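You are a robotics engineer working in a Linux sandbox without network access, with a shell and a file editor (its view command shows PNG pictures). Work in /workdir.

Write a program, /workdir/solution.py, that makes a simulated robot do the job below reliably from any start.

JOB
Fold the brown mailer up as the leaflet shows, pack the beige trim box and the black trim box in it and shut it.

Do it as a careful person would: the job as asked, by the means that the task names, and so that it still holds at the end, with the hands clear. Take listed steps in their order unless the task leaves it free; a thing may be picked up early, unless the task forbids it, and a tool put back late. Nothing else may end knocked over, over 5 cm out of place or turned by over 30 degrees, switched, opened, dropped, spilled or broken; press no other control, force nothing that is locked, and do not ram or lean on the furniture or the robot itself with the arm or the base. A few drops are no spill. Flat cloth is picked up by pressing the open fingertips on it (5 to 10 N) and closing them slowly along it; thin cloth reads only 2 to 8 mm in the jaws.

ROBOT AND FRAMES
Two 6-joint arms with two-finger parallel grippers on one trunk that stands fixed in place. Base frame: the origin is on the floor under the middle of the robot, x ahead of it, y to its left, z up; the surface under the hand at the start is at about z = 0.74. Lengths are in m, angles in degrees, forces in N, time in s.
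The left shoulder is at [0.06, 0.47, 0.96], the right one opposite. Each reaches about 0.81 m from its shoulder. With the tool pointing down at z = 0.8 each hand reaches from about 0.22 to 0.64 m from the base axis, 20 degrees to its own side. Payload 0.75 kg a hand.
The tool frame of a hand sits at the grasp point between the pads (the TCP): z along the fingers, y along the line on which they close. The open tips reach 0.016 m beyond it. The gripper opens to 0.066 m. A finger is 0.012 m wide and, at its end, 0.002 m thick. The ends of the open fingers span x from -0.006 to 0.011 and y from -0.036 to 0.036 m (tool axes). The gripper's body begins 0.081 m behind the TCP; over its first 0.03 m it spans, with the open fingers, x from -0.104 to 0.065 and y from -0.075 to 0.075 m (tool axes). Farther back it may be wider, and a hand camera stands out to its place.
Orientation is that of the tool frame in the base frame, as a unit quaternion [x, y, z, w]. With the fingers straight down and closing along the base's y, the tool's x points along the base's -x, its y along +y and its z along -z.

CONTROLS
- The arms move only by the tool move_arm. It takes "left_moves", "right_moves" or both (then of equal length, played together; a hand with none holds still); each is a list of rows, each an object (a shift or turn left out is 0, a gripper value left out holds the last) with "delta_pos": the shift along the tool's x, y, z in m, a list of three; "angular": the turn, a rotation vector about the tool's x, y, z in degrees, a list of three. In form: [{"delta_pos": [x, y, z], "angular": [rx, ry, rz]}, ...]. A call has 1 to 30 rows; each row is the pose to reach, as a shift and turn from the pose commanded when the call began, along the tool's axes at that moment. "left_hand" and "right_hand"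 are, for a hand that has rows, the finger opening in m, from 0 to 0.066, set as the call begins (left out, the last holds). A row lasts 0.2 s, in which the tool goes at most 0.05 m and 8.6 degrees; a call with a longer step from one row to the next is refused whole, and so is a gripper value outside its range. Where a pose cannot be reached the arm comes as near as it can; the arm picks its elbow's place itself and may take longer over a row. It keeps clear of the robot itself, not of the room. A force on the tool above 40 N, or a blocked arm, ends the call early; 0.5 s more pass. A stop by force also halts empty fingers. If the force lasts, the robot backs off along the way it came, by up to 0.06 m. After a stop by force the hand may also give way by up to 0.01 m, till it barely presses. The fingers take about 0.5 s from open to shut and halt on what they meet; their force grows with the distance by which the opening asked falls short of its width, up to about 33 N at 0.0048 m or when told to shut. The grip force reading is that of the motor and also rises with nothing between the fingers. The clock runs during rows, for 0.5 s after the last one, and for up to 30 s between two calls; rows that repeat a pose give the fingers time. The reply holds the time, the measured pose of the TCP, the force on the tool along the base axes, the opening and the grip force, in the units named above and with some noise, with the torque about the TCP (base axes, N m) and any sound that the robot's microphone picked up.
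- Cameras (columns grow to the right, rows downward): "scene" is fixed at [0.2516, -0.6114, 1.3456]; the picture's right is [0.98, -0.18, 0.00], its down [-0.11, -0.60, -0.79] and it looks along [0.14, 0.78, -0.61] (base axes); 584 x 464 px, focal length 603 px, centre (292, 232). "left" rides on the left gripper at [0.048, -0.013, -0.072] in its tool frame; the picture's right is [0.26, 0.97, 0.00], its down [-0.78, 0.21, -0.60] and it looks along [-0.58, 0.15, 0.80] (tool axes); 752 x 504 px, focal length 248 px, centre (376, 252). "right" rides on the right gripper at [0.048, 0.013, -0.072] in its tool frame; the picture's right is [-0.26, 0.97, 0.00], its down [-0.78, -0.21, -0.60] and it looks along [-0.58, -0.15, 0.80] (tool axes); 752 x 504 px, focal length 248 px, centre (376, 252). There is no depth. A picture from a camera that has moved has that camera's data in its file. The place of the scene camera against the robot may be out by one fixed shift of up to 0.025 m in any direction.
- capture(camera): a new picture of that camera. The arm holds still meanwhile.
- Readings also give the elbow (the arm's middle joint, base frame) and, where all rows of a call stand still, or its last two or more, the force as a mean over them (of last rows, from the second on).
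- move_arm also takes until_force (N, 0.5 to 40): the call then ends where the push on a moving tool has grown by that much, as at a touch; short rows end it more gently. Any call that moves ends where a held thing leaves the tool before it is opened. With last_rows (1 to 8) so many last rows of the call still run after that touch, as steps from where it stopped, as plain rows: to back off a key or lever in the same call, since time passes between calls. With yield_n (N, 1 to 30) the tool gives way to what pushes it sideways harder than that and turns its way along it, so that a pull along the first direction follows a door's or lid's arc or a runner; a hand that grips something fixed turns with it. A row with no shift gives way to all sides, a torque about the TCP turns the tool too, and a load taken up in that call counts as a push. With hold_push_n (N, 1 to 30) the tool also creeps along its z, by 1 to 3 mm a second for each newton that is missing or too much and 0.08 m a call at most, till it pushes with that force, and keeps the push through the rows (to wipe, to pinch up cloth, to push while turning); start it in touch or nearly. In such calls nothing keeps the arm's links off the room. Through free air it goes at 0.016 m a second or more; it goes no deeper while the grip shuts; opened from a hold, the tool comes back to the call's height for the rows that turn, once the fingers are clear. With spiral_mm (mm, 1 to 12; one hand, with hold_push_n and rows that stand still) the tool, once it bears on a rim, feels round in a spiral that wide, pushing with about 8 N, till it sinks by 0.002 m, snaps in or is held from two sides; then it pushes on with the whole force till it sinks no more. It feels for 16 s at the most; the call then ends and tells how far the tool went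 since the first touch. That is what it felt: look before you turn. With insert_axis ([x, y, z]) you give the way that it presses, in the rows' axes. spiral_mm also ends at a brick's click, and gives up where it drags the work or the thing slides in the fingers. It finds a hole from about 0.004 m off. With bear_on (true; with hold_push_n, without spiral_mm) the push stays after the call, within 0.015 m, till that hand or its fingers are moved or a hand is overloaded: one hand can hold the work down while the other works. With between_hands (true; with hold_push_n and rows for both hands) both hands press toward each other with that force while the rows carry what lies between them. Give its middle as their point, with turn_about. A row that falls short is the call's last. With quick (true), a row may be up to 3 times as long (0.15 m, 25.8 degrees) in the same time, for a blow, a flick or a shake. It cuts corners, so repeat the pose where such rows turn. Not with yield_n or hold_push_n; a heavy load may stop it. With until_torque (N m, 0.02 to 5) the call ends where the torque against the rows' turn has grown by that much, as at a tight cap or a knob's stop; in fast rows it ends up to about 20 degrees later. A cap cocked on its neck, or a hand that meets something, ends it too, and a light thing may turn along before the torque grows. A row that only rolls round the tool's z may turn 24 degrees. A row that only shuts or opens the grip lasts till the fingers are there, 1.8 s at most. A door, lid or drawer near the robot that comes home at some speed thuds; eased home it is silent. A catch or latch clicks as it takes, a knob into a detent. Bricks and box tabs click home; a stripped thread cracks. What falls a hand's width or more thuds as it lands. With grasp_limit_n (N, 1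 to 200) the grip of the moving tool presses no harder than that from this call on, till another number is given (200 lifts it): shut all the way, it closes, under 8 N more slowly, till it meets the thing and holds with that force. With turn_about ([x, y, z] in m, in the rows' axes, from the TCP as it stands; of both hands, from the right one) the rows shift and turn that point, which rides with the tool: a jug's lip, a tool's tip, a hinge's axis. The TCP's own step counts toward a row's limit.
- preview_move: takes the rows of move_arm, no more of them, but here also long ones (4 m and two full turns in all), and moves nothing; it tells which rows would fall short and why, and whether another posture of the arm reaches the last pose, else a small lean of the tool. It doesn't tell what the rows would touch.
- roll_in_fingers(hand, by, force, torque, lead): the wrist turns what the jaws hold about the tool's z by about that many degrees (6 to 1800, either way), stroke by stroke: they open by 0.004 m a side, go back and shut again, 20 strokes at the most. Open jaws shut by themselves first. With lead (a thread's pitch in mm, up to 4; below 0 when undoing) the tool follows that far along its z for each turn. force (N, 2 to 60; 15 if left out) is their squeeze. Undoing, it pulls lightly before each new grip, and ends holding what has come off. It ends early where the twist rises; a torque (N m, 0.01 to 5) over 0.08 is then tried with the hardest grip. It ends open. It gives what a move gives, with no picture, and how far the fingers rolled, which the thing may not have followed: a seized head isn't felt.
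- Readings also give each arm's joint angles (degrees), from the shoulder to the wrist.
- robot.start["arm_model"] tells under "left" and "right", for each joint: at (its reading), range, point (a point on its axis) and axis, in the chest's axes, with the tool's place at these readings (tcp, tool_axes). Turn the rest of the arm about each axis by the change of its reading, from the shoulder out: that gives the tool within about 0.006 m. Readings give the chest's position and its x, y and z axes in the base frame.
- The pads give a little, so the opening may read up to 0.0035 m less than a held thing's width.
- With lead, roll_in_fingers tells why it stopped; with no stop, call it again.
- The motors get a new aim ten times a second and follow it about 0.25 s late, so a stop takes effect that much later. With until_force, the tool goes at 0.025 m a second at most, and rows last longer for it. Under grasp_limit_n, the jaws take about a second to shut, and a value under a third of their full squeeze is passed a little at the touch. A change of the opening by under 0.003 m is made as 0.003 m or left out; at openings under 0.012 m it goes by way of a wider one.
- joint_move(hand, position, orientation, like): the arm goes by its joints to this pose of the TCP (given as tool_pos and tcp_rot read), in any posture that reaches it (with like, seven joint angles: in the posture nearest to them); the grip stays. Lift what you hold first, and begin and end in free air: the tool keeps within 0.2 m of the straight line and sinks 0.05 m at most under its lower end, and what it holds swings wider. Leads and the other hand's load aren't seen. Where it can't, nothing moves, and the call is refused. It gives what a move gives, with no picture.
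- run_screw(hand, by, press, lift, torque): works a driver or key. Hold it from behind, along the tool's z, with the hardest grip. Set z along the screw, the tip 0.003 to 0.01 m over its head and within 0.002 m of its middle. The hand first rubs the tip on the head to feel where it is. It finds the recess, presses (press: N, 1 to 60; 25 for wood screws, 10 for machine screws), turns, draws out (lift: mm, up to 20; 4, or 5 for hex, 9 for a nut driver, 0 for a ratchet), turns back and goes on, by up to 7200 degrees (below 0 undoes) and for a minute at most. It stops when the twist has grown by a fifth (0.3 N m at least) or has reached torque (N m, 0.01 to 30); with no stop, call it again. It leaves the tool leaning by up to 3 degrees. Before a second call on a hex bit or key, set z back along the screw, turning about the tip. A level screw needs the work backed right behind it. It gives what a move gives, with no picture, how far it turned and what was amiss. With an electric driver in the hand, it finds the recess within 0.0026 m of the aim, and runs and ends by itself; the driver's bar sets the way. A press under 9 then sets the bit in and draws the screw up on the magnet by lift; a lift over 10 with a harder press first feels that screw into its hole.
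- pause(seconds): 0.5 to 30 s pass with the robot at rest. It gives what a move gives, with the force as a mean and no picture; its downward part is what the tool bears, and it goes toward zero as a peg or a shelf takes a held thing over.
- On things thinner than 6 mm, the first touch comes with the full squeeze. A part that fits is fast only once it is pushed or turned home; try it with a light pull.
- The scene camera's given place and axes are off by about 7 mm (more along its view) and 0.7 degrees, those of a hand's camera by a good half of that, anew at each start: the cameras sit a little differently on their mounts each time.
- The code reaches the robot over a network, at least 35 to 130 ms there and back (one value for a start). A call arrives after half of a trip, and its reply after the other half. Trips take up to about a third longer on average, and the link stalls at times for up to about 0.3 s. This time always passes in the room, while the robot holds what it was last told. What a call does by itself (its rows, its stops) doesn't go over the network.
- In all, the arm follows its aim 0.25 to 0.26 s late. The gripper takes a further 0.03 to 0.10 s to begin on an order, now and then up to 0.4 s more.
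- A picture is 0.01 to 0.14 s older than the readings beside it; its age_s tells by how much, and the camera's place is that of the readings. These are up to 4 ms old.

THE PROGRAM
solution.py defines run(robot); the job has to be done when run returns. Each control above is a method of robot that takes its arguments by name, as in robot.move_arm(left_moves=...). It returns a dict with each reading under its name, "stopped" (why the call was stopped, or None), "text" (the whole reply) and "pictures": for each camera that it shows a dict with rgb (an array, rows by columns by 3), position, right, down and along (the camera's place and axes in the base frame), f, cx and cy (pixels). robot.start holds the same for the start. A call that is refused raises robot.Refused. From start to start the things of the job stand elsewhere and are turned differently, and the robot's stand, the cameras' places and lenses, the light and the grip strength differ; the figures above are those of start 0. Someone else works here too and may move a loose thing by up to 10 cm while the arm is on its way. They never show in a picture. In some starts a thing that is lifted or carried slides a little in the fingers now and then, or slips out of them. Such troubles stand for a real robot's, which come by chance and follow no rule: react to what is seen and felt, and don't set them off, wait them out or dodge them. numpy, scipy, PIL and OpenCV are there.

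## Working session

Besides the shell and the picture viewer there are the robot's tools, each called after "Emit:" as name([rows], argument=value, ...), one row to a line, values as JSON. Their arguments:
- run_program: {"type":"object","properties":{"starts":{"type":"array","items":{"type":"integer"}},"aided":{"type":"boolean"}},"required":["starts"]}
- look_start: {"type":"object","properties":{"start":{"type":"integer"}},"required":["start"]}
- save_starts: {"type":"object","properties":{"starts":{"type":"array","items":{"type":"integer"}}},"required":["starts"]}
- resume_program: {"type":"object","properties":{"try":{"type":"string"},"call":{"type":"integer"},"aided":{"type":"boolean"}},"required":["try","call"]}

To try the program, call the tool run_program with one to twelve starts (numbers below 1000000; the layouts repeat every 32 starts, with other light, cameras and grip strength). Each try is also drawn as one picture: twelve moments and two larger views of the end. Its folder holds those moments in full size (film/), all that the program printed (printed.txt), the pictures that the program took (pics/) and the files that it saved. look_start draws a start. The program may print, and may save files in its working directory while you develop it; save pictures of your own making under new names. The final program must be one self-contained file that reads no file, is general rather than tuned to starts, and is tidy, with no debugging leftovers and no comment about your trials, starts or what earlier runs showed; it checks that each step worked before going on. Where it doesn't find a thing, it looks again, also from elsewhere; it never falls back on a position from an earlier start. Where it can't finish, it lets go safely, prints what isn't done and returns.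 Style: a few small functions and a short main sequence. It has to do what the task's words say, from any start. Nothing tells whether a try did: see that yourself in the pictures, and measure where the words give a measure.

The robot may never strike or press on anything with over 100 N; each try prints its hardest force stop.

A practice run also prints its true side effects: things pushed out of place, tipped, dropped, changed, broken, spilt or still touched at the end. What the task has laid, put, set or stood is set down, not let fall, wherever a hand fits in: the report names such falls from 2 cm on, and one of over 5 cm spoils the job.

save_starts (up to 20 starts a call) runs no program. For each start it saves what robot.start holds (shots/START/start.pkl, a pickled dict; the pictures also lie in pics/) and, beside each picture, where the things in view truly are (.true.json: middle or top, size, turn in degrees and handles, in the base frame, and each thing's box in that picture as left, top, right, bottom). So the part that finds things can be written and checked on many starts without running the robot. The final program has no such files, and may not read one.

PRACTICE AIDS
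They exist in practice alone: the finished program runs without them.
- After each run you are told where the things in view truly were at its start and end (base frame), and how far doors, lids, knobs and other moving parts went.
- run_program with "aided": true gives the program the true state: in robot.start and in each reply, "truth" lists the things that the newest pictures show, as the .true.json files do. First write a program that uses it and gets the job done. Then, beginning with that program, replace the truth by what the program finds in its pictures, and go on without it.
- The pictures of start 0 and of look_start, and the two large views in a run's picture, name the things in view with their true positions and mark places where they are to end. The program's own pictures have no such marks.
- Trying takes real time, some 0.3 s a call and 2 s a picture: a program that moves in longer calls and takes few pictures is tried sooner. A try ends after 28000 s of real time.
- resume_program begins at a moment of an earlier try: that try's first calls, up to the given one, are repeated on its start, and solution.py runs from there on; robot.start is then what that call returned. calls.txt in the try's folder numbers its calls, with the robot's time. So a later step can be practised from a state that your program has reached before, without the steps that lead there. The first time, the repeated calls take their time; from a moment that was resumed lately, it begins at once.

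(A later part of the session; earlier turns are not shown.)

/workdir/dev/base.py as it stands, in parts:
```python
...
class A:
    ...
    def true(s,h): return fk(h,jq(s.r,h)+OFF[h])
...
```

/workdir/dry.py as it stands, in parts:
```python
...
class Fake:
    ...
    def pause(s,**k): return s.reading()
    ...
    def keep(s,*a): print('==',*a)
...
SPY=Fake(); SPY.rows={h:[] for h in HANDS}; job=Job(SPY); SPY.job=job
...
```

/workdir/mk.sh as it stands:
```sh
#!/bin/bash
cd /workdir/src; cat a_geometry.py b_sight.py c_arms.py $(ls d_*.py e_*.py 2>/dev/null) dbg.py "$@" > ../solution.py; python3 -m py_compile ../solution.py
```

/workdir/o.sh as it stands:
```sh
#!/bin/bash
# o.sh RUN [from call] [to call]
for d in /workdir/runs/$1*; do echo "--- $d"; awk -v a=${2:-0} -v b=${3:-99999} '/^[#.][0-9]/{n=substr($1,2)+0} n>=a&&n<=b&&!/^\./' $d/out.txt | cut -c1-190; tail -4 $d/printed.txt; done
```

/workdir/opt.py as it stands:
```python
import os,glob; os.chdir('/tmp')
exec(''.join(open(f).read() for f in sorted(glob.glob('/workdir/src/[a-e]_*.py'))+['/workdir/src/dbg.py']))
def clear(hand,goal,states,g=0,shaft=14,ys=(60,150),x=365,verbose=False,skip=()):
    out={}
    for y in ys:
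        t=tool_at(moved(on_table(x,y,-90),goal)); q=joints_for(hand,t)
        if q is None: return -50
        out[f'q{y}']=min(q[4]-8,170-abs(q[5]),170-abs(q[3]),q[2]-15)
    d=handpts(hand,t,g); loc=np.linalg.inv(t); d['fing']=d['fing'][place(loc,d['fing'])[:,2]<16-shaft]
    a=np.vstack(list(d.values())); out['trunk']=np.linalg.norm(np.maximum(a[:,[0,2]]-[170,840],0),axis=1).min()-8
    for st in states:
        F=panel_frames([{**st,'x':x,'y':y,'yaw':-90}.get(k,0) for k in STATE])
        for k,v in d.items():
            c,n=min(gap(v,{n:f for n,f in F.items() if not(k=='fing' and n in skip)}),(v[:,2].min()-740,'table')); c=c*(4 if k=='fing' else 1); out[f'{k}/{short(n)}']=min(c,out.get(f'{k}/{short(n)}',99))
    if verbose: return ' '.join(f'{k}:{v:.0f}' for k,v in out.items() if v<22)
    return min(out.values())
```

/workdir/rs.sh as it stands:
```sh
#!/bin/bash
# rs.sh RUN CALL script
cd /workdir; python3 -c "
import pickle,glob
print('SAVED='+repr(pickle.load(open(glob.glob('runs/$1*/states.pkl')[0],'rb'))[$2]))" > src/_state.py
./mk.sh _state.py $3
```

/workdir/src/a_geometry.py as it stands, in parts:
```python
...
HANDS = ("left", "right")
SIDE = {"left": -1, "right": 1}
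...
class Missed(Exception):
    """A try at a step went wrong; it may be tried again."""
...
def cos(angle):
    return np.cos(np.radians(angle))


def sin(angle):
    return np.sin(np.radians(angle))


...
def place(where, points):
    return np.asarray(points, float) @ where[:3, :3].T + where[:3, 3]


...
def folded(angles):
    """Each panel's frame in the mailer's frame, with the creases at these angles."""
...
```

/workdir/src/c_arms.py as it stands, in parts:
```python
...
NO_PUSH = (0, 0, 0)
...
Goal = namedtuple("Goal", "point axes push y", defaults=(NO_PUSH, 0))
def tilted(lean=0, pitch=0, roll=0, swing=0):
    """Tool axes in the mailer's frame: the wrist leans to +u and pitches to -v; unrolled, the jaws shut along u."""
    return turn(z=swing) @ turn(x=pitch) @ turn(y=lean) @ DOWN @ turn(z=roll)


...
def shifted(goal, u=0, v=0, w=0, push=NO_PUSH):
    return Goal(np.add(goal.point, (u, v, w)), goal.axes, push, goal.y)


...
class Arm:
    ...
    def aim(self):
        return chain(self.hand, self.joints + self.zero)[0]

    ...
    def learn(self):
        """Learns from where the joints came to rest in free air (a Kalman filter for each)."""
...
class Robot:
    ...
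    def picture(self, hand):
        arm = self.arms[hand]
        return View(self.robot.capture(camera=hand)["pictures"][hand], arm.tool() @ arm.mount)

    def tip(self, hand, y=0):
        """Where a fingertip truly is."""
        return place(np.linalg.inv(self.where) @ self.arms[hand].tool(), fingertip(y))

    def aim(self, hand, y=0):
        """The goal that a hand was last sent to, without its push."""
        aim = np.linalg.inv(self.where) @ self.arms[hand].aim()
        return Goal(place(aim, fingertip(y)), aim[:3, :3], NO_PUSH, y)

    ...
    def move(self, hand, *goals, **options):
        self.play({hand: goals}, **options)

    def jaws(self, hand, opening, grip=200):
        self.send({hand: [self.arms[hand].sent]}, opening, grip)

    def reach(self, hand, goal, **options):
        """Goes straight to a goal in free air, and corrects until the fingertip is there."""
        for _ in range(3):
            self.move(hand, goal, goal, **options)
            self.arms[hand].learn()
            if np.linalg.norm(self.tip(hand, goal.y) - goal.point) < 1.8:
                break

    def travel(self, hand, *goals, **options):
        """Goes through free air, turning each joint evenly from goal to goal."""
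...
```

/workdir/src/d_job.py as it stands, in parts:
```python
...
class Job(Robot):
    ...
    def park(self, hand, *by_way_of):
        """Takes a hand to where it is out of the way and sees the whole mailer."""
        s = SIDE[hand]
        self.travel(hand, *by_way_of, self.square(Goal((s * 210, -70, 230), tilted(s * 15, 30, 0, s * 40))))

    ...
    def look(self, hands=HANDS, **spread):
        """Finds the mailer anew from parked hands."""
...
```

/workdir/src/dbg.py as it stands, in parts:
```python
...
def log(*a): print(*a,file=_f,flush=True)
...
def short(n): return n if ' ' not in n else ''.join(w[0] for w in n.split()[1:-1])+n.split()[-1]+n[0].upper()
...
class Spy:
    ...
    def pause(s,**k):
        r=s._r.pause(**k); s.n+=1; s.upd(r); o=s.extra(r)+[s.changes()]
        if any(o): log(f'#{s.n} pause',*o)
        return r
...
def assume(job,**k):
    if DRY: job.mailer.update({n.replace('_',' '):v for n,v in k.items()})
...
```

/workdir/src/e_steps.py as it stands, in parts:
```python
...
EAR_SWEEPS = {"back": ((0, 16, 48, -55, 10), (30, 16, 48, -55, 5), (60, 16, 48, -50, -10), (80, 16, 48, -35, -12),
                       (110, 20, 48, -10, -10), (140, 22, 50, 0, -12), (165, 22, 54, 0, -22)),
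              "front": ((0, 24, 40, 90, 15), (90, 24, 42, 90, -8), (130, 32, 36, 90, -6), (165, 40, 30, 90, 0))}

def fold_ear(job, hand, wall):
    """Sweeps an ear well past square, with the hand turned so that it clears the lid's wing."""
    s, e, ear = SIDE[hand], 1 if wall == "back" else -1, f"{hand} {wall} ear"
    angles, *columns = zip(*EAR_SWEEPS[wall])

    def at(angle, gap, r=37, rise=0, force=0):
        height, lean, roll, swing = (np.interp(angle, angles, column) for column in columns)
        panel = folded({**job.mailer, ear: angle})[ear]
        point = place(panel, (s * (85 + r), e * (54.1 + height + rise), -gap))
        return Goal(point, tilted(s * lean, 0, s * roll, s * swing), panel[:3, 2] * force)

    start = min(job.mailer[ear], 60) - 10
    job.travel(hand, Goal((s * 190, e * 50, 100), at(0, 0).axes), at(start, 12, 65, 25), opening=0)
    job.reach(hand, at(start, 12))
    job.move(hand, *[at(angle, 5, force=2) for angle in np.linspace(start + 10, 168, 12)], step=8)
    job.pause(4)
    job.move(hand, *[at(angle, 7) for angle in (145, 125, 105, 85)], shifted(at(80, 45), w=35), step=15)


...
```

Emit:
resume_program(try="091_start30", call=224, aided=true)

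```text
start 30: the program ran to its end; ended at 642 s after 53 calls; force stops 0; side effects: ml box front is still touched; picture: runs/093_start30/film.png
truly, at the start (base frame, m): brown mailer middle [0.321, -0.024, 0.741], turned -93.0 degrees; trim box middle [0.307, -0.342, 0.75], turned -115.0 degrees; brown mailer inside top [0.325, -0.024, 0.743], turned -93.0 degrees; trim box middle [0.462, -0.269, 0.75], turned -169.0 degrees; brown mailer right inner wall middle [0.313, -0.213, 0.741], turned to 0.0 degrees (shut 90.0, open 0.0); brown mailer front wall middle [0.236, -0.02, 0.741], turned to 0.0 degrees (shut 90.0, open 0.0); brown mailer right wall top middle [0.315, -0.178, 0.741], turned to 0.0 degrees (shut 90.0, open 0.0); brown mailer left front ear middle [0.242, 0.089, 0.741], turned to -0.0 degrees (shut 90.0, open 0.0); brown mailer left outer wall middle [0.327, 0.096, 0.741], turned to -0.0 degrees (shut 90.0, open 0.0); brown mailer back wall middle [0.407, -0.027, 0.741], turned to -0.0 degrees (shut 90.0, open 0.0); brown mailer left wall top middle [0.328, 0.131, 0.741], turned to 0.0 degrees (shut 90.0, open 0.0); brown mailer right front ear middle [0.233, -0.128, 0.741], turned to -0.0 degrees (shut 90.0, open 0.0); brown mailer right outer wall middle [0.316, -0.143, 0.741], turned to -0.0 degrees (shut 90.0, open 0.0); brown mailer left back ear middle [0.41, 0.081, 0.741], turned to 0.0 degrees (shut 90.0, open 0.0); brown mailer left inner wall middle [0.33, 0.165, 0.741], turned to 0.0 degrees (shut 90.0, open 0.0); brown mailer right back ear middle [0.401, -0.136, 0.741], turned to 0.0 degrees (shut 90.0, open 0.0)
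truly, at the end (base frame, m): brown mailer middle [0.364, 0.07, 0.742], turned -86.0 degrees; trim box middle [0.307, -0.342, 0.75], turned -115.0 degrees; brown mailer inside top [0.368, 0.07, 0.743], turned -86.0 degrees; trim box middle [0.462, -0.269, 0.75], turned -169.0 degrees; brown mailer front wall middle [0.309, 0.066, 0.773], turned to 88.6 degrees (shut 90.0, open 0.0); brown mailer right front ear middle [0.339, -0.014, 0.772], turned to 96.6 degrees (shut 90.0, open 0.0); brown mailer right back ear middle [0.402, -0.011, 0.773], turned to 93.6 degrees (shut 90.0, open 0.0); brown mailer right outer wall middle [0.373, -0.05, 0.742], turned to 0.4 degrees (shut 90.0, open 0.0); brown mailer back wall middle [0.419, 0.074, 0.773], turned to 87.0 degrees (shut 90.0, open 0.0); brown mailer left front ear middle [0.327, 0.15, 0.772], turned to 95.7 degrees (shut 90.0, open 0.0); brown mailer lid middle [0.423, 0.075, 0.857], turned to 0.6 degrees (shut 90.0, open 0.0); brown mailer right wall top middle [0.376, -0.084, 0.742], turned to 1.0 degrees (shut 90.0, open 0.0); brown mailer right lid wing middle [0.431, -0.025, 0.857], turned to 0.0 degrees (shut 90.0, open 0.0); brown mailer left back ear middle [0.389, 0.154, 0.773], turned to 96.9 degrees (shut 90.0, open 0.0); brown mailer right inner wall middle [0.378, -0.117, 0.75], turned to 13.9 degrees (shut 90.0, open 0.0); brown mailer left outer wall middle [0.355, 0.19, 0.742], turned to 0.4 degrees (shut 90.0, open 0.0)
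truly, parts that move: brown mailer right inner wall turns from 90 (shut) to 0 (open) degrees: 0 at the start, 0 to 13.9 on the way, 13.9 at the end; brown mailer front wall turns from 90 (shut) to 0 (open) degrees: 0 at the start, 0 to 89.9 on the way, 88.6 at the end; brown mailer right wall top turns from 90 (shut) to 0 (open) degrees: 0 at the start, 0 to 1.3 on the way, 1 at the end; brown mailer left front ear turns from 90 (shut) to 0 (open) degrees: -0 at the start, -15.5 to 164.5 on the way, 95.7 at the end; brown mailer left outer wall turns from 90 (shut) to 0 (open) degrees: -0 at the start, -0 to 0.5 on the way, 0.4 at the end; brown mailer back wall turns from 90 (shut) to 0 (open) degrees: -0 at the start, -0 to 91.8 on the way, 87 at the end; brown mailer left wall top turns from 90 (shut) to 0 (open) degrees: 0 at the start, 0 to 0.8 on the way, 0.8 at the end; brown mailer right front ear turns from 90 (shut) to 0 (open) degrees: -0 at the start, -43.8 to 166.3 on the way, 96.6 at the end
```

```bash
cd /workdir; ./o.sh 093 | sed 's/<listcomp>//'; python3 dry.py "job.mailer.update(y=150,x=365)"
```

```text
--- /workdir/runs/093_start30
#229 fold_ear r (52 43 25) e(2 1 1) F(4 -3 4) back=69 bearR=160
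#230 pause bearR=162
#231 fold_ear r (137 27 56) e(0 1 2) F(-5 4 -5) bearR=94
#234 reach<fold_ear r (109 -87 33) e(0 -2 8) F(20 -11 21) x=363 y=74 yaw=-87 front=88 fearR=-31
#235 reach<fold_ear r (102 -94 30) e(-7 -9 5) F(13 -11 18) x=365 y=76 yaw=-85 front=84 fearR=-44
#236 reach<fold_ear r (104 -93 29) e(-6 -8 4) F(8 -9 18) 
#237 fold_ear r (56 -30 34) e(6 11 -7) F(8 -3 3) fearR=166
#239 fold_ear r (144 -17 53) e(7 9 -7) F(-5 4 -7) fearR=97
#240 travel<park r (190 -64 201) e(2 9 -4) 
#241 travel<park r (211 -62 227) e(2 9 -3) 
#243 look share 0.97 n 379 (370 71 -86) err (0.6 -0.4 -0.1) 
== 243 ears x=365 y=76 yaw=-86 innerR=14 front=85 fearL=-16 back=69 fearR=97 bearL=-4 innerL=17 bearR=94
#244 let_go l (-26 -61 43) e(1 0 0) F(0 0 -5) g2.0 x=358 y=68 yaw=-89 front=89
#246 let_go l (-62 -60 103) e(0 0 0) F(6 4 -4) g30.0 
#253 hold_front r (33 -56 43) e(1 2 -1) F(6 -5 4) g44.0 
#254 jaws<hold_front r (32 -55 43) e(0 3 -1) F(6 -5 3) g2.5 x=364 y=70 yaw=-86
#255 hold_front r (32 -57 42) e(0 1 -1) F(-2 3 17) g2.5 
#257 look share 0.94 n 289 (369 66 -86) err (1.2 0.7 0.0) 
== 257 held x=364 y=70 yaw=-86 innerR=14 front=89 fearL=-16 back=71 fearR=97 bearL=-4 innerL=17 bearR=94
#260 fold_ear l (-52 50 27) e(-1 1 1) F(1 1 4) back=67 bearL=168
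#262 fold_ear l (-137 33 61) e(0 0 1) F(3 5 -6) bearL=97
#265 reach<fold_ear l (-113 -81 24) e(0 1 -1) F(-6 -4 5) fearL=-5
#266 fold_ear l (-51 -39 42) e(-1 2 0) F(-3 2 -6) fearL=164
#268 fold_ear l (-137 -28 61) e(0 -2 0) F(3 5 -6) fearL=96
#271 stand_back l (-98 56 100) e(0 -2 1) F(3 9 -5) back=92
#273 stand_back l (-171 96 92) e(-1 -1 1) F(3 8 -4) back=87
#277 look share 0.91 n 291 (368 66 -86) err (-0.1 0.7 0.0) 
== 277 ears x=364 y=70 yaw=-86 innerR=14 front=89 fearL=96 back=87 fearR=97 bearL=97 innerL=17 bearR=94
== 277 end x=364 y=70 yaw=-86 innerR=14 front=89 fearL=96 back=87 fearR=97 bearL=97 innerL=17 bearR=94
3 fold_ear r (50 42 24) q(40 47 64 60 13 -70)(55 59 88 114 48 -12) | rail/wingR:4 rail/innerR:9
4 fold_ear r (137 27 54) | rail/wingR:7 rail/innerR:9
8 fold_ear r (50 -41 41) | hand:-9
9 fold_ear r (137 -26 61) | hand:-8
== ears
== held
== ears
```

```bash
cd /workdir; python3 - <<'E'
s=open('src/e_steps.py').read()
s=s.replace('"front": ((0, 24, 40, 90, 15), (90, 24, 42, 90, -8),','"front": ((0, 28, 36, 90, 0), (90, 26, 42, 90, -8),')
s=s.replace('''    job.travel(hand, Goal((s * 190, e * 50, 100), at(0, 0).axes), at(start, 12, 65, 25), opening=0)
    job.reach(hand, at(start, 12))
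''','''    job.travel(hand, Goal((s * 190, e * 50, 100), at(0, 0).axes), at(start, 16, 60, 40), opening=0)
    job.reach(hand, at(start, 16, 42, 5))
''')
s+='''

# ---------------------------------------------------------------- side walls

def raise_side(job, hand):
    """Slips the shut fingers under a side flap and stands it up."""
    s = SIDE[hand]

    def at(angle, r, lean, along=0, up=0):
        point = (s * (88 + r * cos(angle) + 2 * sin(angle)), -5, r * sin(angle))
        return Goal(point, tilted(s * lean), (-s * (along * cos(angle) + up * sin(angle)), 0, up * cos(angle)))

    job.travel(hand, Goal((s * 234, -5, 60), tilted(s * 32)), opening=0)
    job.reach(hand, Goal((s * 232, -5, 5), tilted(s * 32)))
    job.move(hand, Goal((s * 215, -5, 4), tilted(s * 32), (-s, 0, 0)), step=6)
    job.move(hand, at(12, 122, 32, 1.5), at(25, 117, 36, 1.5), at(40, 104, 44), at(55, 80, 52), at(70, 60, 55, up=2),
             at(80, 56, 58, up=2), step=8)


def roll(job, hand, keys):
    s = SIDE[hand]
    for u, w, lean, pitch, opening, down, inwards in keys:
        job.move(hand, Goal((s * u, -5, w), tilted(s * lean, pitch), (-s * inwards, 0, -down), -s * opening / 2),
                 step=6, opening=opening)
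'''
open('src/e_steps.py','w').write(s)
s=open('src/c_arms.py').read()
s=s.replace('''        for _ in range(3):
            self.move(hand, goal, goal, **options)
            self.arms[hand].learn()
            if np.linalg.norm(self.tip(hand, goal.y) - goal.point) < 1.8:
                break
''','''        arm = self.arms[hand]
        learnt = arm.servo.copy()
        for allowed in (1.8, 1.8, 2.5, 5):
            self.move(hand, goal, goal, **options)
            arm.learn()
            if np.linalg.norm(self.tip(hand, goal.y) - goal.point) < allowed:
                return
        arm.servo = learnt
        raise Missed(f"the {hand} hand is held up")
''')
open('src/c_arms.py','w').write(s)
E
cat > t7.py <<'E'
exec(open('/workdir/opt.py').read())
for wall,e in (('back',1),('front',-1)):
  ear=f'right {wall} ear'; A,*C=zip(*EAR_SWEEPS[wall])
  for ang in (-30,-15,0,20):
   o=[]
   for gp,r_,rise in ((16,60,40),(16,42,5)):
    h,l,r,s=(np.interp(ang-10,A,c) for c in C)
    st={'front':90,'back':87,ear:ang,'right inner':16}; p=place(folded({**st,ear:ang-10})[ear],(85+r_,e*(54.1+h+rise),-gp))
    o.append(' '.join(w for w in clear('right',Goal(p,tilted(l,0,r,s)),[st],shaft=0,x=360,verbose=True).split() if int(w.split(':')[1])<20))
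   print(wall,ang,*o,sep=' | ')
E
python3 t7.py
cat > src/x2.py <<'E'
def main(job):
    h='left'; s=-1
    raise_side(job,h); SPY.keep('raised'); assume(job,left_outer=88,left_top=90,left_inner=30)
    roll(job,h,((100,54,62,0,26,0,1),(97,52,64,0,52,0,1),(90,50,64,0,52,0,2),(90,36,64,0,52,1,3),(90,25,65,0,52,2,3),(90,34,67,0,40,3,3),(89,39,69,0,30,6,3),(89,38,70,0,30,8,3))); SPY.keep('seated')
    roll(job,h,((89,41,57,2,26,5,3),(89,41,43,5,22,3,2),(89,38,28,12,24,2,1),(89,32,14,20,28,1,0),(89,17,-2,25,38,0,0))); SPY.keep('over')
    job.move(h,Goal((s*83,-5,17),tilted(-s*2,25)),opening=0,grip=20); job.pause()
    job.jaws(h,20); job.move(h,Goal((s*83,-5,52),tilted(0,25))); job.move(h,Goal((s*85,-5,52),tilted(0,25),(0,0,-12)),opening=0,grip=12); job.pause()
    job.move(h,Goal((s*85,-5,55),tilted(0,25)),opening=30); job.move(h,Goal((s*85,-15,100),tilted(0,25))); job.park(h); job.look(hands=[h])
E
./rs.sh 093 277 x2.py; python3 dry.py
```

```text
back | -30 |  | rail/wingR:11 fing/bearR:9
back | -15 |  | 
back | 0 |  | 
back | 20 |  | 
front | -30 | q60:13 q150:13 | q60:12 q150:12 trunk:12 fing/fearR:17
front | -15 | q60:14 q150:13 | q60:13 q150:12 trunk:18
front | 0 | q60:16 q150:15 | q60:14 q150:13
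front | 20 | q60:17 q150:16 | q60:15 q150:13
== raised
== seated
15 roll l (-78 -6 44) q(36 21 124 62 13 -47)(42 23 126 91 24 -15) | 
16 roll l (-75 -6 35) q(45 22 120 -30 10 19)(52 23 123 29 16 80) | d405/tuck:10
== over
```

Emit:
resume_program(try="093_start30", call=277, aided=true)

```text
start 30: the program ran to its end; ended at 688 s after 30 calls; force stops 0; side effects: ml box front is still touched; picture: runs/094_start30/film.png
truly, at the start (base frame, m): brown mailer middle [0.321, -0.024, 0.741], turned -93.0 degrees; trim box middle [0.307, -0.342, 0.75], turned -115.0 degrees; brown mailer inside top [0.325, -0.024, 0.743], turned -93.0 degrees; trim box middle [0.462, -0.269, 0.75], turned -169.0 degrees; brown mailer right inner wall middle [0.313, -0.213, 0.741], turned to 0.0 degrees (shut 90.0, open 0.0); brown mailer front wall middle [0.236, -0.02, 0.741], turned to 0.0 degrees (shut 90.0, open 0.0); brown mailer right wall top middle [0.315, -0.178, 0.741], turned to 0.0 degrees (shut 90.0, open 0.0); brown mailer left front ear middle [0.242, 0.089, 0.741], turned to -0.0 degrees (shut 90.0, open 0.0); brown mailer left outer wall middle [0.327, 0.096, 0.741], turned to -0.0 degrees (shut 90.0, open 0.0); brown mailer back wall middle [0.407, -0.027, 0.741], turned to -0.0 degrees (shut 90.0, open 0.0); brown mailer left wall top middle [0.328, 0.131, 0.741], turned to 0.0 degrees (shut 90.0, open 0.0); brown mailer right front ear middle [0.233, -0.128, 0.741], turned to -0.0 degrees (shut 90.0, open 0.0); brown mailer right outer wall middle [0.316, -0.143, 0.741], turned to -0.0 degrees (shut 90.0, open 0.0); brown mailer left back ear middle [0.41, 0.081, 0.741], turned to 0.0 degrees (shut 90.0, open 0.0); brown mailer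 left inner wall middle [0.33, 0.165, 0.741], turned to 0.0 degrees (shut 90.0, open 0.0); brown mailer right back ear middle [0.401, -0.136, 0.741], turned to 0.0 degrees (shut 90.0, open 0.0)
truly, at the end (base frame, m): brown mailer middle [0.362, 0.071, 0.742], turned -85.0 degrees; trim box middle [0.307, -0.342, 0.75], turned -115.0 degrees; brown mailer inside top [0.366, 0.071, 0.743], turned -85.0 degrees; trim box middle [0.462, -0.269, 0.75], turned -169.0 degrees; brown mailer front wall middle [0.308, 0.066, 0.773], turned to 88.8 degrees (shut 90.0, open 0.0); brown mailer right front ear middle [0.338, -0.014, 0.772], turned to 96.6 degrees (shut 90.0, open 0.0); brown mailer right back ear middle [0.402, -0.009, 0.773], turned to 93.6 degrees (shut 90.0, open 0.0); brown mailer right outer wall middle [0.373, -0.049, 0.742], turned to 0.3 degrees (shut 90.0, open 0.0); brown mailer back wall middle [0.418, 0.076, 0.773], turned to 85.7 degrees (shut 90.0, open 0.0); brown mailer left front ear middle [0.324, 0.153, 0.772], turned to 89.3 degrees (shut 90.0, open 0.0); brown mailer lid middle [0.424, 0.076, 0.857], turned to 0.5 degrees (shut 90.0, open 0.0); brown mailer right wall top middle [0.376, -0.083, 0.742], turned to 1.0 degrees (shut 90.0, open 0.0); brown mailer right lid wing middle [0.433, -0.024, 0.857], turned to 0.0 degrees (shut 90.0, open 0.0); brown mailer left inner wall middle [0.353, 0.171, 0.811], turned to 78.5 degrees (shut 90.0, open 0.0); brown mailer left back ear middle [0.387, 0.159, 0.773], turned to 88.5 degrees (shut 90.0, open 0.0); brown mailer left outer wall middle [0.353, 0.178, 0.766], turned to 51.7 degrees (shut 90.0, open 0.0)
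truly, parts that move: brown mailer right inner wall turns from 90 (shut) to 0 (open) degrees: 0 at the start, 0 to 13.9 on the way, 13.9 at the end; brown mailer front wall turns from 90 (shut) to 0 (open) degrees: 0 at the start, 0 to 89.9 on the way, 88.8 at the end; brown mailer right wall top turns from 90 (shut) to 0 (open) degrees: 0 at the start, 0 to 1.3 on the way, 1 at the end; brown mailer left front ear turns from 90 (shut) to 0 (open) degrees: -0 at the start, -15.5 to 164.5 on the way, 89.3 at the end; brown mailer left outer wall turns from 90 (shut) to 0 (open) degrees: -0 at the start, -0 to 90.5 on the way, 51.7 at the end; brown mailer back wall turns from 90 (shut) to 0 (open) degrees: -0 at the start, -0 to 91.8 on the way, 85.7 at the end; brown mailer left wall top turns from 90 (shut) to 0 (open) degrees: 0 at the start, -0.4 to 54.4 on the way, 25 at the end; brown mailer right front ear turns from 90 (shut) to 0 (open) degrees: -0 at the start, -43.8 to 166.3 on the way, 96.6 at the end
```

```bash
cd /workdir; ./o.sh 094 | sed 's/<listcomp>//'
```

```text
--- /workdir/runs/094_start30
#281 raise_side l (-214 -5 5) e(1 0 1) F(-3 -5 4) 
#282 raise_side l (-99 -5 56) e(0 0 0) F(-5 -4 4) outerL=80 innerL=20
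== 282 raised x=364 y=70 yaw=-86 innerR=14 front=89 fearL=96 outerL=80 back=87 fearR=97 bearL=97 innerL=20 bearR=94
#283 roll l (-99 -4 55) e(1 1 1) F(1 1 4) g26.0 outerL=90
#284 roll l (-95 -3 54) e(2 2 2) F(-1 0 -4) g52.0 topL=4 innerL=23
#285 roll l (-89 -3 52) e(1 2 2) F(-4 -3 6) g52.0 topL=7 innerL=29
#286 roll l (-88 -3 40) e(2 2 4) F(-6 -4 8) g52.7 topL=13 innerL=41
#287 roll l (-88 -3 29) e(2 2 4) F(-4 -4 10) g53.0 topL=15 innerL=64
#288 roll l (-88 -2 37) e(2 3 3) F(2 4 6) g40.8 outerL=89 topL=9 innerL=81
#289 roll l (-89 -2 41) e(0 3 2) F(-1 5 9) g31.5 innerL=103
#290 roll l (-90 -2 40) e(-1 3 2) F(-2 1 15) g32.0 outerL=87
== 290 seated x=364 y=69 yaw=-86 innerR=14 front=89 fearL=96 outerL=87 back=86 topL=10 fearR=97 bearL=97 innerL=104 bearR=94
#291 roll l (-88 -3 44) e(1 2 3) F(-2 1 1) g26.5 outerL=90 innerL=108
#292 roll l (-87 -2 47) e(2 3 6) F(-3 -2 2) g22.2 topL=11 innerL=122
#293 roll l (-87 -3 41) e(2 2 3) F(-2 0 -2) g23.8 topL=9 bearL=93 innerL=132
#294 roll l (-88 -5 33) e(1 0 1) F(-6 -2 6) g28.0 fearL=91 bearL=90 innerL=138
#295 roll l (-88 -5 19) e(1 0 2) F(-7 -3 4) g38.2 
== 295 over x=364 y=69 yaw=-86 innerR=14 front=89 fearL=90 outerL=90 back=86 topL=8 fearR=97 bearL=90 innerL=138 bearR=94
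#296  l (-81 -8 16) e(2 -3 -1) F(8 3 -5) g17.3 x=362 topL=40 innerL=129
#297 pause topL=54 innerL=124
#298 jaws l (-83 -7 17) e(0 -2 0) F(6 3 -4) g20.0 topL=46
#299  l (-81 -7 51) e(2 -2 -1) F(8 2 -5) g20.5 fearL=89 outerL=88 topL=32 innerL=119
#300  l (-83 -7 49) e(2 -2 -3) F(7 3 10) g10.7 outerL=90 topL=44 innerL=127
#301 pause topL=51 innerL=124
#302  l (-82 -5 58) e(3 0 3) F(2 -1 -4) g30.2 outerL=84 topL=33 innerL=100
#303  l (-85 -14 100) e(0 1 0) F(0 0 -5) g30.0 outerL=52 topL=25 innerL=79
#307 look share 0.90 n 255 (367 66 -85) err (0.8 0.0 -0.2) 
== 307 end x=362 y=71 yaw=-85 innerR=14 front=89 fearL=89 outerL=52 back=86 topL=25 fearR=97 bearL=88 innerL=78 bearR=94
```

```bash
cd /workdir; for r in 057 058 059 060 061 062 063 064 065; do echo "--- $r"; grep -E "^#[0-9]+ (roll|raise|lift|ease|grip|in|off) " runs/${r}_start18/out.txt | sed -E 's/ W[-0-9.]+//; s/\|.*//; s/(fear|bear|wing)[LR]=[-0-9]+ ?//g; s/(front|back|lid)=[-0-9]+ ?//g; s/M=[^ ]+//; s/q\([^)]*\)//' | grep -E "top|inner" | head -9 | cut -c1-130; done
```

```text
--- 057
#296 roll 89 38 70 30 30 l (-88 -11 30) e(1 -6 -8) F(-3 -1 29) g36.3 outerL=89 topL=98 innerL=56 innerR=14  
#297 roll 89 36 60 30 14 l (-88 -11 31) e(0 -6 -5) F(0 4 3) g32.0 innerL=61 
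#298 roll 89 35 45 30 8 l (-91 -10 30) e(-2 -5 -5) F(2 4 -5) g29.9 outerL=87 topL=73 innerL=73 
#299 roll 89 34 30 30 6 l (-92 -8 31) e(-3 -3 -3) F(-1 -1 -5) g29.8 topL=66 innerL=78 
#300 roll 89 32 15 30 5 l (-91 -4 31) e(-2 1 -1) F(-4 -4 3) g29.7  topL=65 innerL=83 
#301 roll 89 27 0 30 4 l (-90 -1 29) e(-1 4 2) F(-6 -4 4) g30.0 outerL=89 topL=66 innerL=87 
#302 roll 89 25 0 20 4 l (-89 -2 26) e(1 4 1) F(3 4 -1) g20.3 topL=71 innerL=94  
--- 058
#207 raise l (-109 -6 57) e(-1 -1 2) F(-1 -1 -6) outerL=70 outerR=1 innerL=26 innerR=15  t1 
#219 roll 89 48 12 14 20 l (-110 -9 34) e(-20 -4 -14) F(-15 -8 11) g11.9 outerL=93 topL=9  
#220 roll 89 38 4 14 18 l (-114 -3 34) e(-22 4 -4) F(-24 -12 24) g9.8 outerL=95 topL=23  
#221 roll 89 28 0 14 14 l (-119 -5 33) e(-20 9 5) F(3 4 -2) g12.0 stopped in row 2 (left hand): the force on the tool passed its l
--- 059
#191 raise l (-93 -11 54) e(-0 -3 2) F(-4 -5 5) outerL=86 innerL=27 
#206 roll 91 48 62 56 0 l (-93 -8 50) e(-2 -3 2) F(-4 -5 4) g56.0 outerL=7 topL=7 innerL=50 
#207 roll 90 36 64 56 1 l (-91 -8 45) e(-1 -3 9) F(-10 -9 21) g55.0 outerL=0 topL=0 innerL=66 
#208 roll 90 28 66 56 2 l (-109 -2 35) e(-14 6 7) F(-18 -8 21) g53.5 innerL=47  
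#209 roll 90 36 68 42 3 l (-111 -2 38) e(-18 4 2) F(-22 -11 19) g42.4 innerL=40  
#210 roll 89 42 68 30 6 l (-112 -2 37) e(-22 3 -5) F(-23 -9 16) g30.4 innerL=36  
#211 roll 89 41 68 30 12 l (-116 0 30) e(-27 5 -11) F(-26 -7 17) g30.4 innerL=30 
#212 roll 89 40 68 30 18 l (-119 -0 20) e(-30 5 -19) F(-26 -4 15) g30.4 innerL=23 
#213 roll 89 40 68 30 26 l (-122 -3 12) e(-31 2 -28) F(-22 2 10) g30.4 topL=-4 innerL=20  
--- 060
#296 roll 89 39 70 30 28 l (-88 -11 32) e(1 -6 -7) F(-1 3 25) g35.5 outerL=88 topL=91 innerL=56 innerR=14  
#297 roll 89 45 57 22 24 l (-89 -10 40) e(0 -5 -5) F(3 5 12) g24.9 topL=98 innerL=53 
#298 roll 89 50 43 15 22 l (-89 -10 46) e(0 -4 -4) F(2 -2 11) g17.8 innerL=60 
#299 roll 89 51 28 15 20 l (-90 -9 46) e(-1 -4 -5) F(2 2 5) g15.9 innerL=63 
#300 roll 89 47 14 15 18 l (-90 -9 42) e(-1 -4 -5) F(1 -3 8) g16.2 topL=95 innerL=67 
#301 roll 89 38 5 15 16 l (-89 -7 35) e(0 -2 -3) F(-3 -4 11) g17.1 topL=84 innerL=82 
#302 roll 89 28 0 12 14 l (-89 -4 26) e(0 0 -2) F(-5 -4 8) g13.4 outerL=90 topL=71 innerL=103 
--- 061
--- 062
#343 in r (217 -5 5) e(1 0 1) F(7 -5 5) innerR=14  
#344 raise r (96 -9 58) e(-4 -4 2) F(5 -4 4) innerR=52 
#347 roll 90 50 64 52 0 r (90 -4 55) e(-0 1 5) F(11 -7 12) g52.0 innerR=57 
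#348 roll 90 36 64 52 1 r (83 -3 63) e(-9 2 27) F(18 -12 29) g52.0 innerR=65  
--- 063
#335 in r (200 -5 20) e(3 -1 -4) F(1 1 -4) g30.6 outerR=5 topR=3 innerR=19  
#336 grip r (183 -6 32) e(-1 -5 -2) F(-3 0 0) g2.9 outerR=3 topR=8 innerR=32  
--- 064
#335 in r (200 -6 19) e(3 -1 -5) F(1 -0 -5) g30.6 outerR=4 topR=3 innerR=19 
#336 grip r (186 -7 30) e(1 -3 -3) F(-2 2 1) g8.6 outerR=8 topR=5 innerR=22  
#338 lift r (138 -7 102) e(19 10 -8) F(18 -8 1) g4.6 outerR=28 topR=31 innerR=27  t8 
#340 ease r (158 -7 82) e(1 -2 -7) F(-8 7 -5) g2.2 outerR=36 topR=11 innerR=15  t2 
#343 raise r (106 -9 60) e(-0 3 5) F(6 -3 6) g0.0 outerR=75 topR=12 innerR=16  
#345 roll 97 52 64 52 0 r (100 -8 45) e(3 -3 -7) F(-4 6 -6) g51.8 topR=14 
#346 roll 90 50 64 52 0 r (90 -8 49) e(0 -3 -1) F(6 -5 4) g51.9 topR=18 innerR=21 
#347 roll 90 36 64 52 1 r (89 -7 36) e(-1 -2 -0) F(7 -4 7) g52.7 topR=26 innerR=30 
#348 roll 90 25 65 52 2 r (89 -7 26) e(-1 -2 0) F(9 -4 9) g53.4 topR=41 innerR=36 
--- 065
#352 roll 89 41 70 30 8 r (91 -6 34) e(2 -1 -7) F(4 0 4) g31.9 outerL=90 outerR=86 topL=80 topR=90 innerL=100 innerR=24  
#353 roll 89 43 57 26 5 r (89 -8 38) e(-0 -3 -5) F(1 -0 -0) g26.7 outerR=90 topR=94 
#354 roll 89 42 43 22 3 r (88 -7 41) e(-1 -2 -1) F(4 -2 2) g23.2 topR=99 innerR=29 
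#360 roll 89 38 28 24 2 r (92 -6 41) e(-0 0 3) F(9 -5 6) g23.0 innerR=36  
#361 roll 89 32 14 28 1 r (91 -4 34) e(-0 2 2) F(6 -3 5) g28.7 innerR=43  
#362 roll 89 22 3 34 0 r (91 -2 25) e(-0 4 3) F(10 -4 4) g34.2 innerR=49  
```

```bash
cd /workdir; python3 - <<'E'
s=open('src/e_steps.py').read()
s=s.replace('''def roll(job, hand, keys):
    s = SIDE[hand]
    for u, w, lean, pitch, opening, down, inwards in keys:
        job.move(hand, Goal((s * u, -5, w), tilted(s * lean, pitch), (-s * inwards, 0, -down), -s * opening / 2),
''','''def roll(job, hand, keys, finger=-1):
    s = SIDE[hand]
    for u, w, lean, pitch, opening, down, inwards in keys:
        job.move(hand, Goal((s * u, -5, w), tilted(s * lean, pitch), (-s * inwards, 0, -down), finger * s * opening / 2),
''')
open('src/e_steps.py','w').write(s)
E
cat > src/x2.py <<'E'
def main(job):
    h='left'; s=-1
    job.move('right',shifted(job.aim('right'),push=(0,0,-20)))
    assume(job,left_outer=88,left_top=90,left_inner=30)
    roll(job,h,((98,70,62,0,22,0,0),(90,70.5,63,0,22,0,1),(87,70.5,64,0,22,0,3),(83,70.5,65,0,22,0,4),(79,70,66,0,25,1,4),(77,67,68,0,30,4,3),(77,66,68,0,30,8,3)),1); SPY.keep('seated')
    roll(job,h,((89,41,57,2,26,5,3),(89,41,43,5,22,3,2),(89,38,28,12,24,2,1),(89,32,14,20,28,1,0),(89,17,-2,25,38,0,0))); SPY.keep('over')
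    job.move(h,Goal((s*83,-5,17),tilted(-s*2,25)),opening=0,grip=20); job.pause()
    job.jaws(h,20); job.move(h,Goal((s*83,-5,52),tilted(0,25))); job.move(h,Goal((s*85,-5,52),tilted(0,25),(0,0,-12)),opening=0,grip=12); job.pause()
    job.move(h,Goal((s*85,-5,55),tilted(0,25)),opening=30); job.move(h,Goal((s*85,-15,100),tilted(0,25))); job.park(h); job.look(hands=[h])
E
./rs.sh 094 282 x2.py
```

```text
(no output)
```

Emit:
resume_program(try="094_start30", call=282, aided=true)

```text
start 30: the program ran to its end; ended at 688 s after 25 calls; force stops 0; side effects: ml box front is still touched; picture: runs/095_start30/film.png
truly, at the start (base frame, m): brown mailer middle [0.321, -0.024, 0.741], turned -93.0 degrees; trim box middle [0.307, -0.342, 0.75], turned -115.0 degrees; brown mailer inside top [0.325, -0.024, 0.743], turned -93.0 degrees; trim box middle [0.462, -0.269, 0.75], turned -169.0 degrees; brown mailer right inner wall middle [0.313, -0.213, 0.741], turned to 0.0 degrees (shut 90.0, open 0.0); brown mailer front wall middle [0.236, -0.02, 0.741], turned to 0.0 degrees (shut 90.0, open 0.0); brown mailer right wall top middle [0.315, -0.178, 0.741], turned to 0.0 degrees (shut 90.0, open 0.0); brown mailer left front ear middle [0.242, 0.089, 0.741], turned to -0.0 degrees (shut 90.0, open 0.0); brown mailer left outer wall middle [0.327, 0.096, 0.741], turned to -0.0 degrees (shut 90.0, open 0.0); brown mailer back wall middle [0.407, -0.027, 0.741], turned to -0.0 degrees (shut 90.0, open 0.0); brown mailer left wall top middle [0.328, 0.131, 0.741], turned to 0.0 degrees (shut 90.0, open 0.0); brown mailer right front ear middle [0.233, -0.128, 0.741], turned to -0.0 degrees (shut 90.0, open 0.0); brown mailer right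 outer wall middle [0.316, -0.143, 0.741], turned to -0.0 degrees (shut 90.0, open 0.0); brown mailer left back ear middle [0.41, 0.081, 0.741], turned to 0.0 degrees (shut 90.0, open 0.0); brown mailer left inner wall middle [0.33, 0.165, 0.741], turned to 0.0 degrees (shut 90.0, open 0.0); brown mailer right back ear middle [0.401, -0.136, 0.741], turned to 0.0 degrees (shut 90.0, open 0.0)
truly, at the end (base frame, m): brown mailer middle [0.364, 0.068, 0.742], turned -86.0 degrees; trim box middle [0.307, -0.342, 0.75], turned -115.0 degrees; brown mailer inside top [0.368, 0.069, 0.743], turned -86.0 degrees; trim box middle [0.462, -0.269, 0.75], turned -169.0 degrees; brown mailer front wall middle [0.309, 0.064, 0.773], turned to 88.4 degrees (shut 90.0, open 0.0); brown mailer right front ear middle [0.339, -0.016, 0.772], turned to 96.6 degrees (shut 90.0, open 0.0); brown mailer right back ear middle [0.402, -0.012, 0.773], turned to 93.6 degrees (shut 90.0, open 0.0); brown mailer right outer wall middle [0.372, -0.051, 0.742], turned to 0.3 degrees (shut 90.0, open 0.0); brown mailer back wall middle [0.42, 0.073, 0.773], turned to 85.8 degrees (shut 90.0, open 0.0); brown mailer left front ear middle [0.326, 0.151, 0.772], turned to 89.2 degrees (shut 90.0, open 0.0); brown mailer lid middle [0.426, 0.073, 0.857], turned to 0.5 degrees (shut 90.0, open 0.0); brown mailer right wall top middle [0.375, -0.086, 0.742], turned to 1.0 degrees (shut 90.0, open 0.0); brown mailer left inner wall middle [0.357, 0.164, 0.807], turned to 54.7 degrees (shut 90.0, open 0.0); brown mailer right lid wing middle [0.433, -0.027, 0.857], turned to 0.0 degrees (shut 90.0, open 0.0); brown mailer left back ear middle [0.39, 0.156, 0.773], turned to 88.3 degrees (shut 90.0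, open 0.0); brown mailer left outer wall middle [0.356, 0.176, 0.766], turned to 51.8 degrees (shut 90.0, open 0.0)
truly, parts that move: brown mailer right inner wall turns from 90 (shut) to 0 (open) degrees: 0 at the start, 0 to 13.9 on the way, 13.9 at the end; brown mailer front wall turns from 90 (shut) to 0 (open) degrees: 0 at the start, 0 to 88.7 on the way, 88.4 at the end; brown mailer right wall top turns from 90 (shut) to 0 (open) degrees: 0 at the start, 0 to 1 on the way, 1 at the end; brown mailer left front ear turns from 90 (shut) to 0 (open) degrees: -0 at the start, -0 to 115.3 on the way, 89.2 at the end; brown mailer left outer wall turns from 90 (shut) to 0 (open) degrees: -0 at the start, -0 to 91.2 on the way, 51.8 at the end; brown mailer back wall turns from 90 (shut) to 0 (open) degrees: -0 at the start, -0 to 87 on the way, 85.8 at the end; brown mailer left wall top turns from 90 (shut) to 0 (open) degrees: 0 at the start, -0.4 to 98.3 on the way, 55.4 at the end; brown mailer right front ear turns from 90 (shut) to 0 (open) degrees: -0 at the start, -0 to 96.6 on the way, 96.6 at the end
```

```bash
cd /workdir; ./o.sh 095 | sed 's/<listcomp>//'
```

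```text
--- /workdir/runs/095_start30
#283  r (27 -56 42) e(0 0 -1) F(-3 2 24) g2.5 
#284 roll l (-99 -5 69) e(-1 0 -1) F(0 2 2) g22.0 outerL=82
#285 roll l (-90 -5 71) e(0 0 0) F(-4 -4 5) g22.0 outerL=90
#286 roll l (-87 -3 71) e(0 2 1) F(-8 -4 5) g21.7 fearL=98 topL=6
#287 roll l (-86 -1 72) e(-3 4 1) F(-13 -5 6) g21.7 fearL=108 topL=13 bearL=104
#288 roll l (-84 2 72) e(-5 7 2) F(-13 -4 8) g24.8 fearL=114 topL=16
#289 roll l (-81 0 70) e(-4 5 3) F(-10 -5 13) g30.5 topL=35 innerL=22
#290 roll l (-81 1 70) e(-4 6 4) F(-8 -2 18) g31.5 topL=45
== 290 seated x=364 y=69 yaw=-86 innerR=14 front=88 fearL=115 outerL=91 back=86 topL=45 fearR=97 bearL=104 innerL=22 bearR=94
#291 roll l (-93 1 45) e(-4 6 4) F(-7 2 4) g27.0 topL=70
#292 roll l (-93 2 50) e(-4 7 9) F(-16 -8 14) g22.0 y=68 topL=86 innerL=18
#293 roll l (-86 -2 44) e(3 3 6) F(-3 -1 2) g23.5 fearL=96 topL=95 bearL=95 innerL=39
#294 roll l (-87 -4 34) e(2 1 2) F(-5 -4 5) g27.2 fearL=94 topL=97 bearL=93 innerL=50
#295 roll l (-87 -4 18) e(2 1 1) F(-5 -2 4) g38.5 fearL=90 bearL=90 innerL=53
== 295 over x=365 y=68 yaw=-86 innerR=14 front=88 fearL=90 outerL=90 back=86 topL=98 fearR=97 bearL=90 innerL=53 bearR=94
#296  l (-77 -7 20) e(6 -2 3) F(8 3 -4) g21.0 topL=85 innerL=82
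#297 pause topL=69 innerL=107
#298 jaws l (-82 -7 21) e(1 -2 4) F(4 0 -2) g20.0 topL=73 innerL=100
#299  l (-80 -8 52) e(3 -3 0) F(9 4 0) g20.5 outerL=88 topL=69 innerL=82
#300  l (-81 -8 50) e(4 -3 -2) F(8 3 14) g12.0 outerL=89 topL=76 innerL=95
#302  l (-81 -6 57) e(4 -1 2) F(0 -2 -6) g30.0 outerL=86 topL=69 innerL=68
#303  l (-85 -15 100) e(0 0 0) F(-1 1 -5) g30.0 outerL=52 topL=55 bearL=88 innerL=55
#307 look share 0.89 n 258 (368 64 -86) err (0.3 0.6 -0.1) 
== 307 end x=364 y=68 yaw=-86 innerR=14 front=88 fearL=89 outerL=52 back=86 topL=55 fearR=97 bearL=88 innerL=55 bearR=94
```

```bash
cd /workdir; python3 - <<'E'
s=open('src/dbg.py').read()
s=s.replace("        if any(o): log(f'#{s.n} pause',*o)","        if any(o): log(f'#{s.n} pause',*o,*['g%.1f'%(r[h+'_opening']*1000) for h in HANDS if .004<r[h+'_opening']<.06])")
s+='''def show(*names):
    log('   ',' '.join(f'{short(n)}={SPY.true[n]:.1f}' for n in names),*['g%.1f'%a.opening() for a in SPY.job.arms.values()])
'''
open('src/dbg.py','w').write(s)
E
cat > src/x2.py <<'E'
def main(job):
    h='left'; s=-1; S=lambda:show('left outer','left top','left inner','front','back')
    job.move('right',shifted(job.aim('right'),push=(0,0,-8)))
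    for g in (28,20,15,11,0):
        job.move(h,Goal((s*89,-5,17),tilted(0,25),NO_PUSH,-s*max(g,9)/2),opening=g,grip=33); job.pause(.5); S()
    job.move(h,Goal((s*85,-5,17),tilted(0,25),(0,0,-25))); job.pause(); S()
    job.move(h,Goal((s*85,-5,17),tilted(0,25))); job.jaws(h,13); job.pause(); S()
    job.jaws(h,20); job.pause(); S()
    job.move(h,Goal((s*85,-5,52),tilted(0,25))); S(); job.move(h,Goal((s*85,-5,52),tilted(0,25),(0,0,-12)),opening=0,grip=12); job.pause(); S()
    job.move(h,Goal((s*85,-5,55),tilted(0,25)),opening=30); job.move(h,Goal((s*85,-15,100),tilted(0,25))); S()
E
./rs.sh 095 295 x2.py
```

```text
(no output)
```

Emit:
resume_program(try="095_start30", call=295, aided=true)

```text
start 30: the program ran to its end; ended at 676 s after 6 calls; force stops 0; side effects: ml box front is still touched; ml box left side is still touched; ml box left inner is still touched; picture: runs/096_start30/film.png
truly, at the start (base frame, m): brown mailer middle [0.321, -0.024, 0.741], turned -93.0 degrees; trim box middle [0.307, -0.342, 0.75], turned -115.0 degrees; brown mailer inside top [0.325, -0.024, 0.743], turned -93.0 degrees; trim box middle [0.462, -0.269, 0.75], turned -169.0 degrees; brown mailer right inner wall middle [0.313, -0.213, 0.741], turned to 0.0 degrees (shut 90.0, open 0.0); brown mailer front wall middle [0.236, -0.02, 0.741], turned to 0.0 degrees (shut 90.0, open 0.0); brown mailer right wall top middle [0.315, -0.178, 0.741], turned to 0.0 degrees (shut 90.0, open 0.0); brown mailer left front ear middle [0.242, 0.089, 0.741], turned to -0.0 degrees (shut 90.0, open 0.0); brown mailer left outer wall middle [0.327, 0.096, 0.741], turned to -0.0 degrees (shut 90.0, open 0.0); brown mailer back wall middle [0.407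, -0.027, 0.741], turned to -0.0 degrees (shut 90.0, open 0.0); brown mailer left wall top middle [0.328, 0.131, 0.741], turned to 0.0 degrees (shut 90.0, open 0.0); brown mailer right front ear middle [0.233, -0.128, 0.741], turned to -0.0 degrees (shut 90.0, open 0.0); brown mailer right outer wall middle [0.316, -0.143, 0.741], turned to -0.0 degrees (shut 90.0, open 0.0); brown mailer left back ear middle [0.41, 0.081, 0.741], turned to 0.0 degrees (shut 90.0, open 0.0); brown mailer left inner wall middle [0.33, 0.165, 0.741], turned to 0.0 degrees (shut 90.0, open 0.0); brown mailer right back ear middle [0.401, -0.136, 0.741], turned to 0.0 degrees (shut 90.0, open 0.0)
truly, at the end (base frame, m): brown mailer middle [0.363, 0.068, 0.741], turned -86.0 degrees; trim box middle [0.307, -0.342, 0.75], turned -115.0 degrees; brown mailer inside top [0.367, 0.068, 0.743], turned -86.0 degrees; trim box middle [0.462, -0.269, 0.75], turned -169.0 degrees; brown mailer left inner wall middle [0.358, 0.144, 0.776], turned to 90.1 degrees (shut 90.0, open 0.0); brown mailer left outer wall middle [0.357, 0.157, 0.773], turned to 89.1 degrees (shut 90.0, open 0.0); brown mailer left front ear middle [0.326, 0.151, 0.772], turned to 89.4 degrees (shut 90.0, open 0.0); brown mailer left wall top middle [0.357, 0.154, 0.805], turned to 79.0 degrees (shut 90.0, open 0.0); brown mailer left back ear middle [0.389, 0.155, 0.773], turned to 89.4 degrees (shut 90.0, open 0.0); brown mailer front wall middle [0.309, 0.064, 0.773], turned to 89.0 degrees (shut 90.0, open 0.0); brown mailer right back ear middle [0.402, -0.013, 0.773], turned to 93.6 degrees (shut 90.0, open 0.0); brown mailer back wall middle [0.419, 0.072, 0.773], turned to 86.0 degrees (shut 90.0, open 0.0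); brown mailer left lid wing middle [0.417, 0.173, 0.857], turned to 1.1 degrees (shut 90.0, open 0.0); brown mailer right outer wall middle [0.372, -0.052, 0.742], turned to 0.3 degrees (shut 90.0, open 0.0); brown mailer lid middle [0.425, 0.073, 0.857], turned to 0.5 degrees (shut 90.0, open 0.0); brown mailer right wall top middle [0.375, -0.086, 0.742], turned to 1.0 degrees (shut 90.0, open 0.0)
truly, parts that move: brown mailer right inner wall turns from 90 (shut) to 0 (open) degrees: 0 at the start, 0 to 0 on the way, 0 at the end; brown mailer front wall turns from 90 (shut) to 0 (open) degrees: 0 at the start, 0 to 89 on the way, 89 at the end; brown mailer right wall top turns from 90 (shut) to 0 (open) degrees: 0 at the start, 0 to 1 on the way, 1 at the end; brown mailer left front ear turns from 90 (shut) to 0 (open) degrees: -0 at the start, -0 to 115.3 on the way, 89.4 at the end; brown mailer left outer wall turns from 90 (shut) to 0 (open) degrees: -0 at the start, -0 to 91.2 on the way, 89.1 at the end; brown mailer back wall turns from 90 (shut) to 0 (open) degrees: -0 at the start, -0 to 86.7 on the way, 86 at the end; brown mailer left wall top turns from 90 (shut) to 0 (open) degrees: 0 at the start, -0.4 to 98.3 on the way, 79 at the end; brown mailer right front ear turns from 90 (shut) to 0 (open) degrees: -0 at the start, -0 to -0 on the way, -0 at the end
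```

```bash
cd /workdir; ./o.sh 096 | sed 's/<listcomp>//'
```

```text
--- /workdir/runs/096_start30
#296  r (29 -56 41) e(2 1 -2) F(1 0 0) g2.0 
#297  l (-87 -6 17) e(2 -1 0) F(8 4 -4) g27.5 x=363 innerL=62
    outerL=89.6 topL=98.1 innerL=62.2 front=88.7 back=86.2 g27.2 g2.0
#299  l (-88 -5 19) e(1 0 2) F(-2 -1 0) g19.0 stopped in row 1 (left hand): the held thing left the tool; the commanded pose is now the measured one topL=80 innerL=89
MISSED stopped in row 1 (left hand): the held thing left the tool; the commanded pose is now the measured one
== 301 end x=363 y=68 yaw=-86 innerR=14 front=89 fearL=89 outerL=89 back=86 topL=79 fearR=97 bearL=89 innerL=90 bearR=94
```

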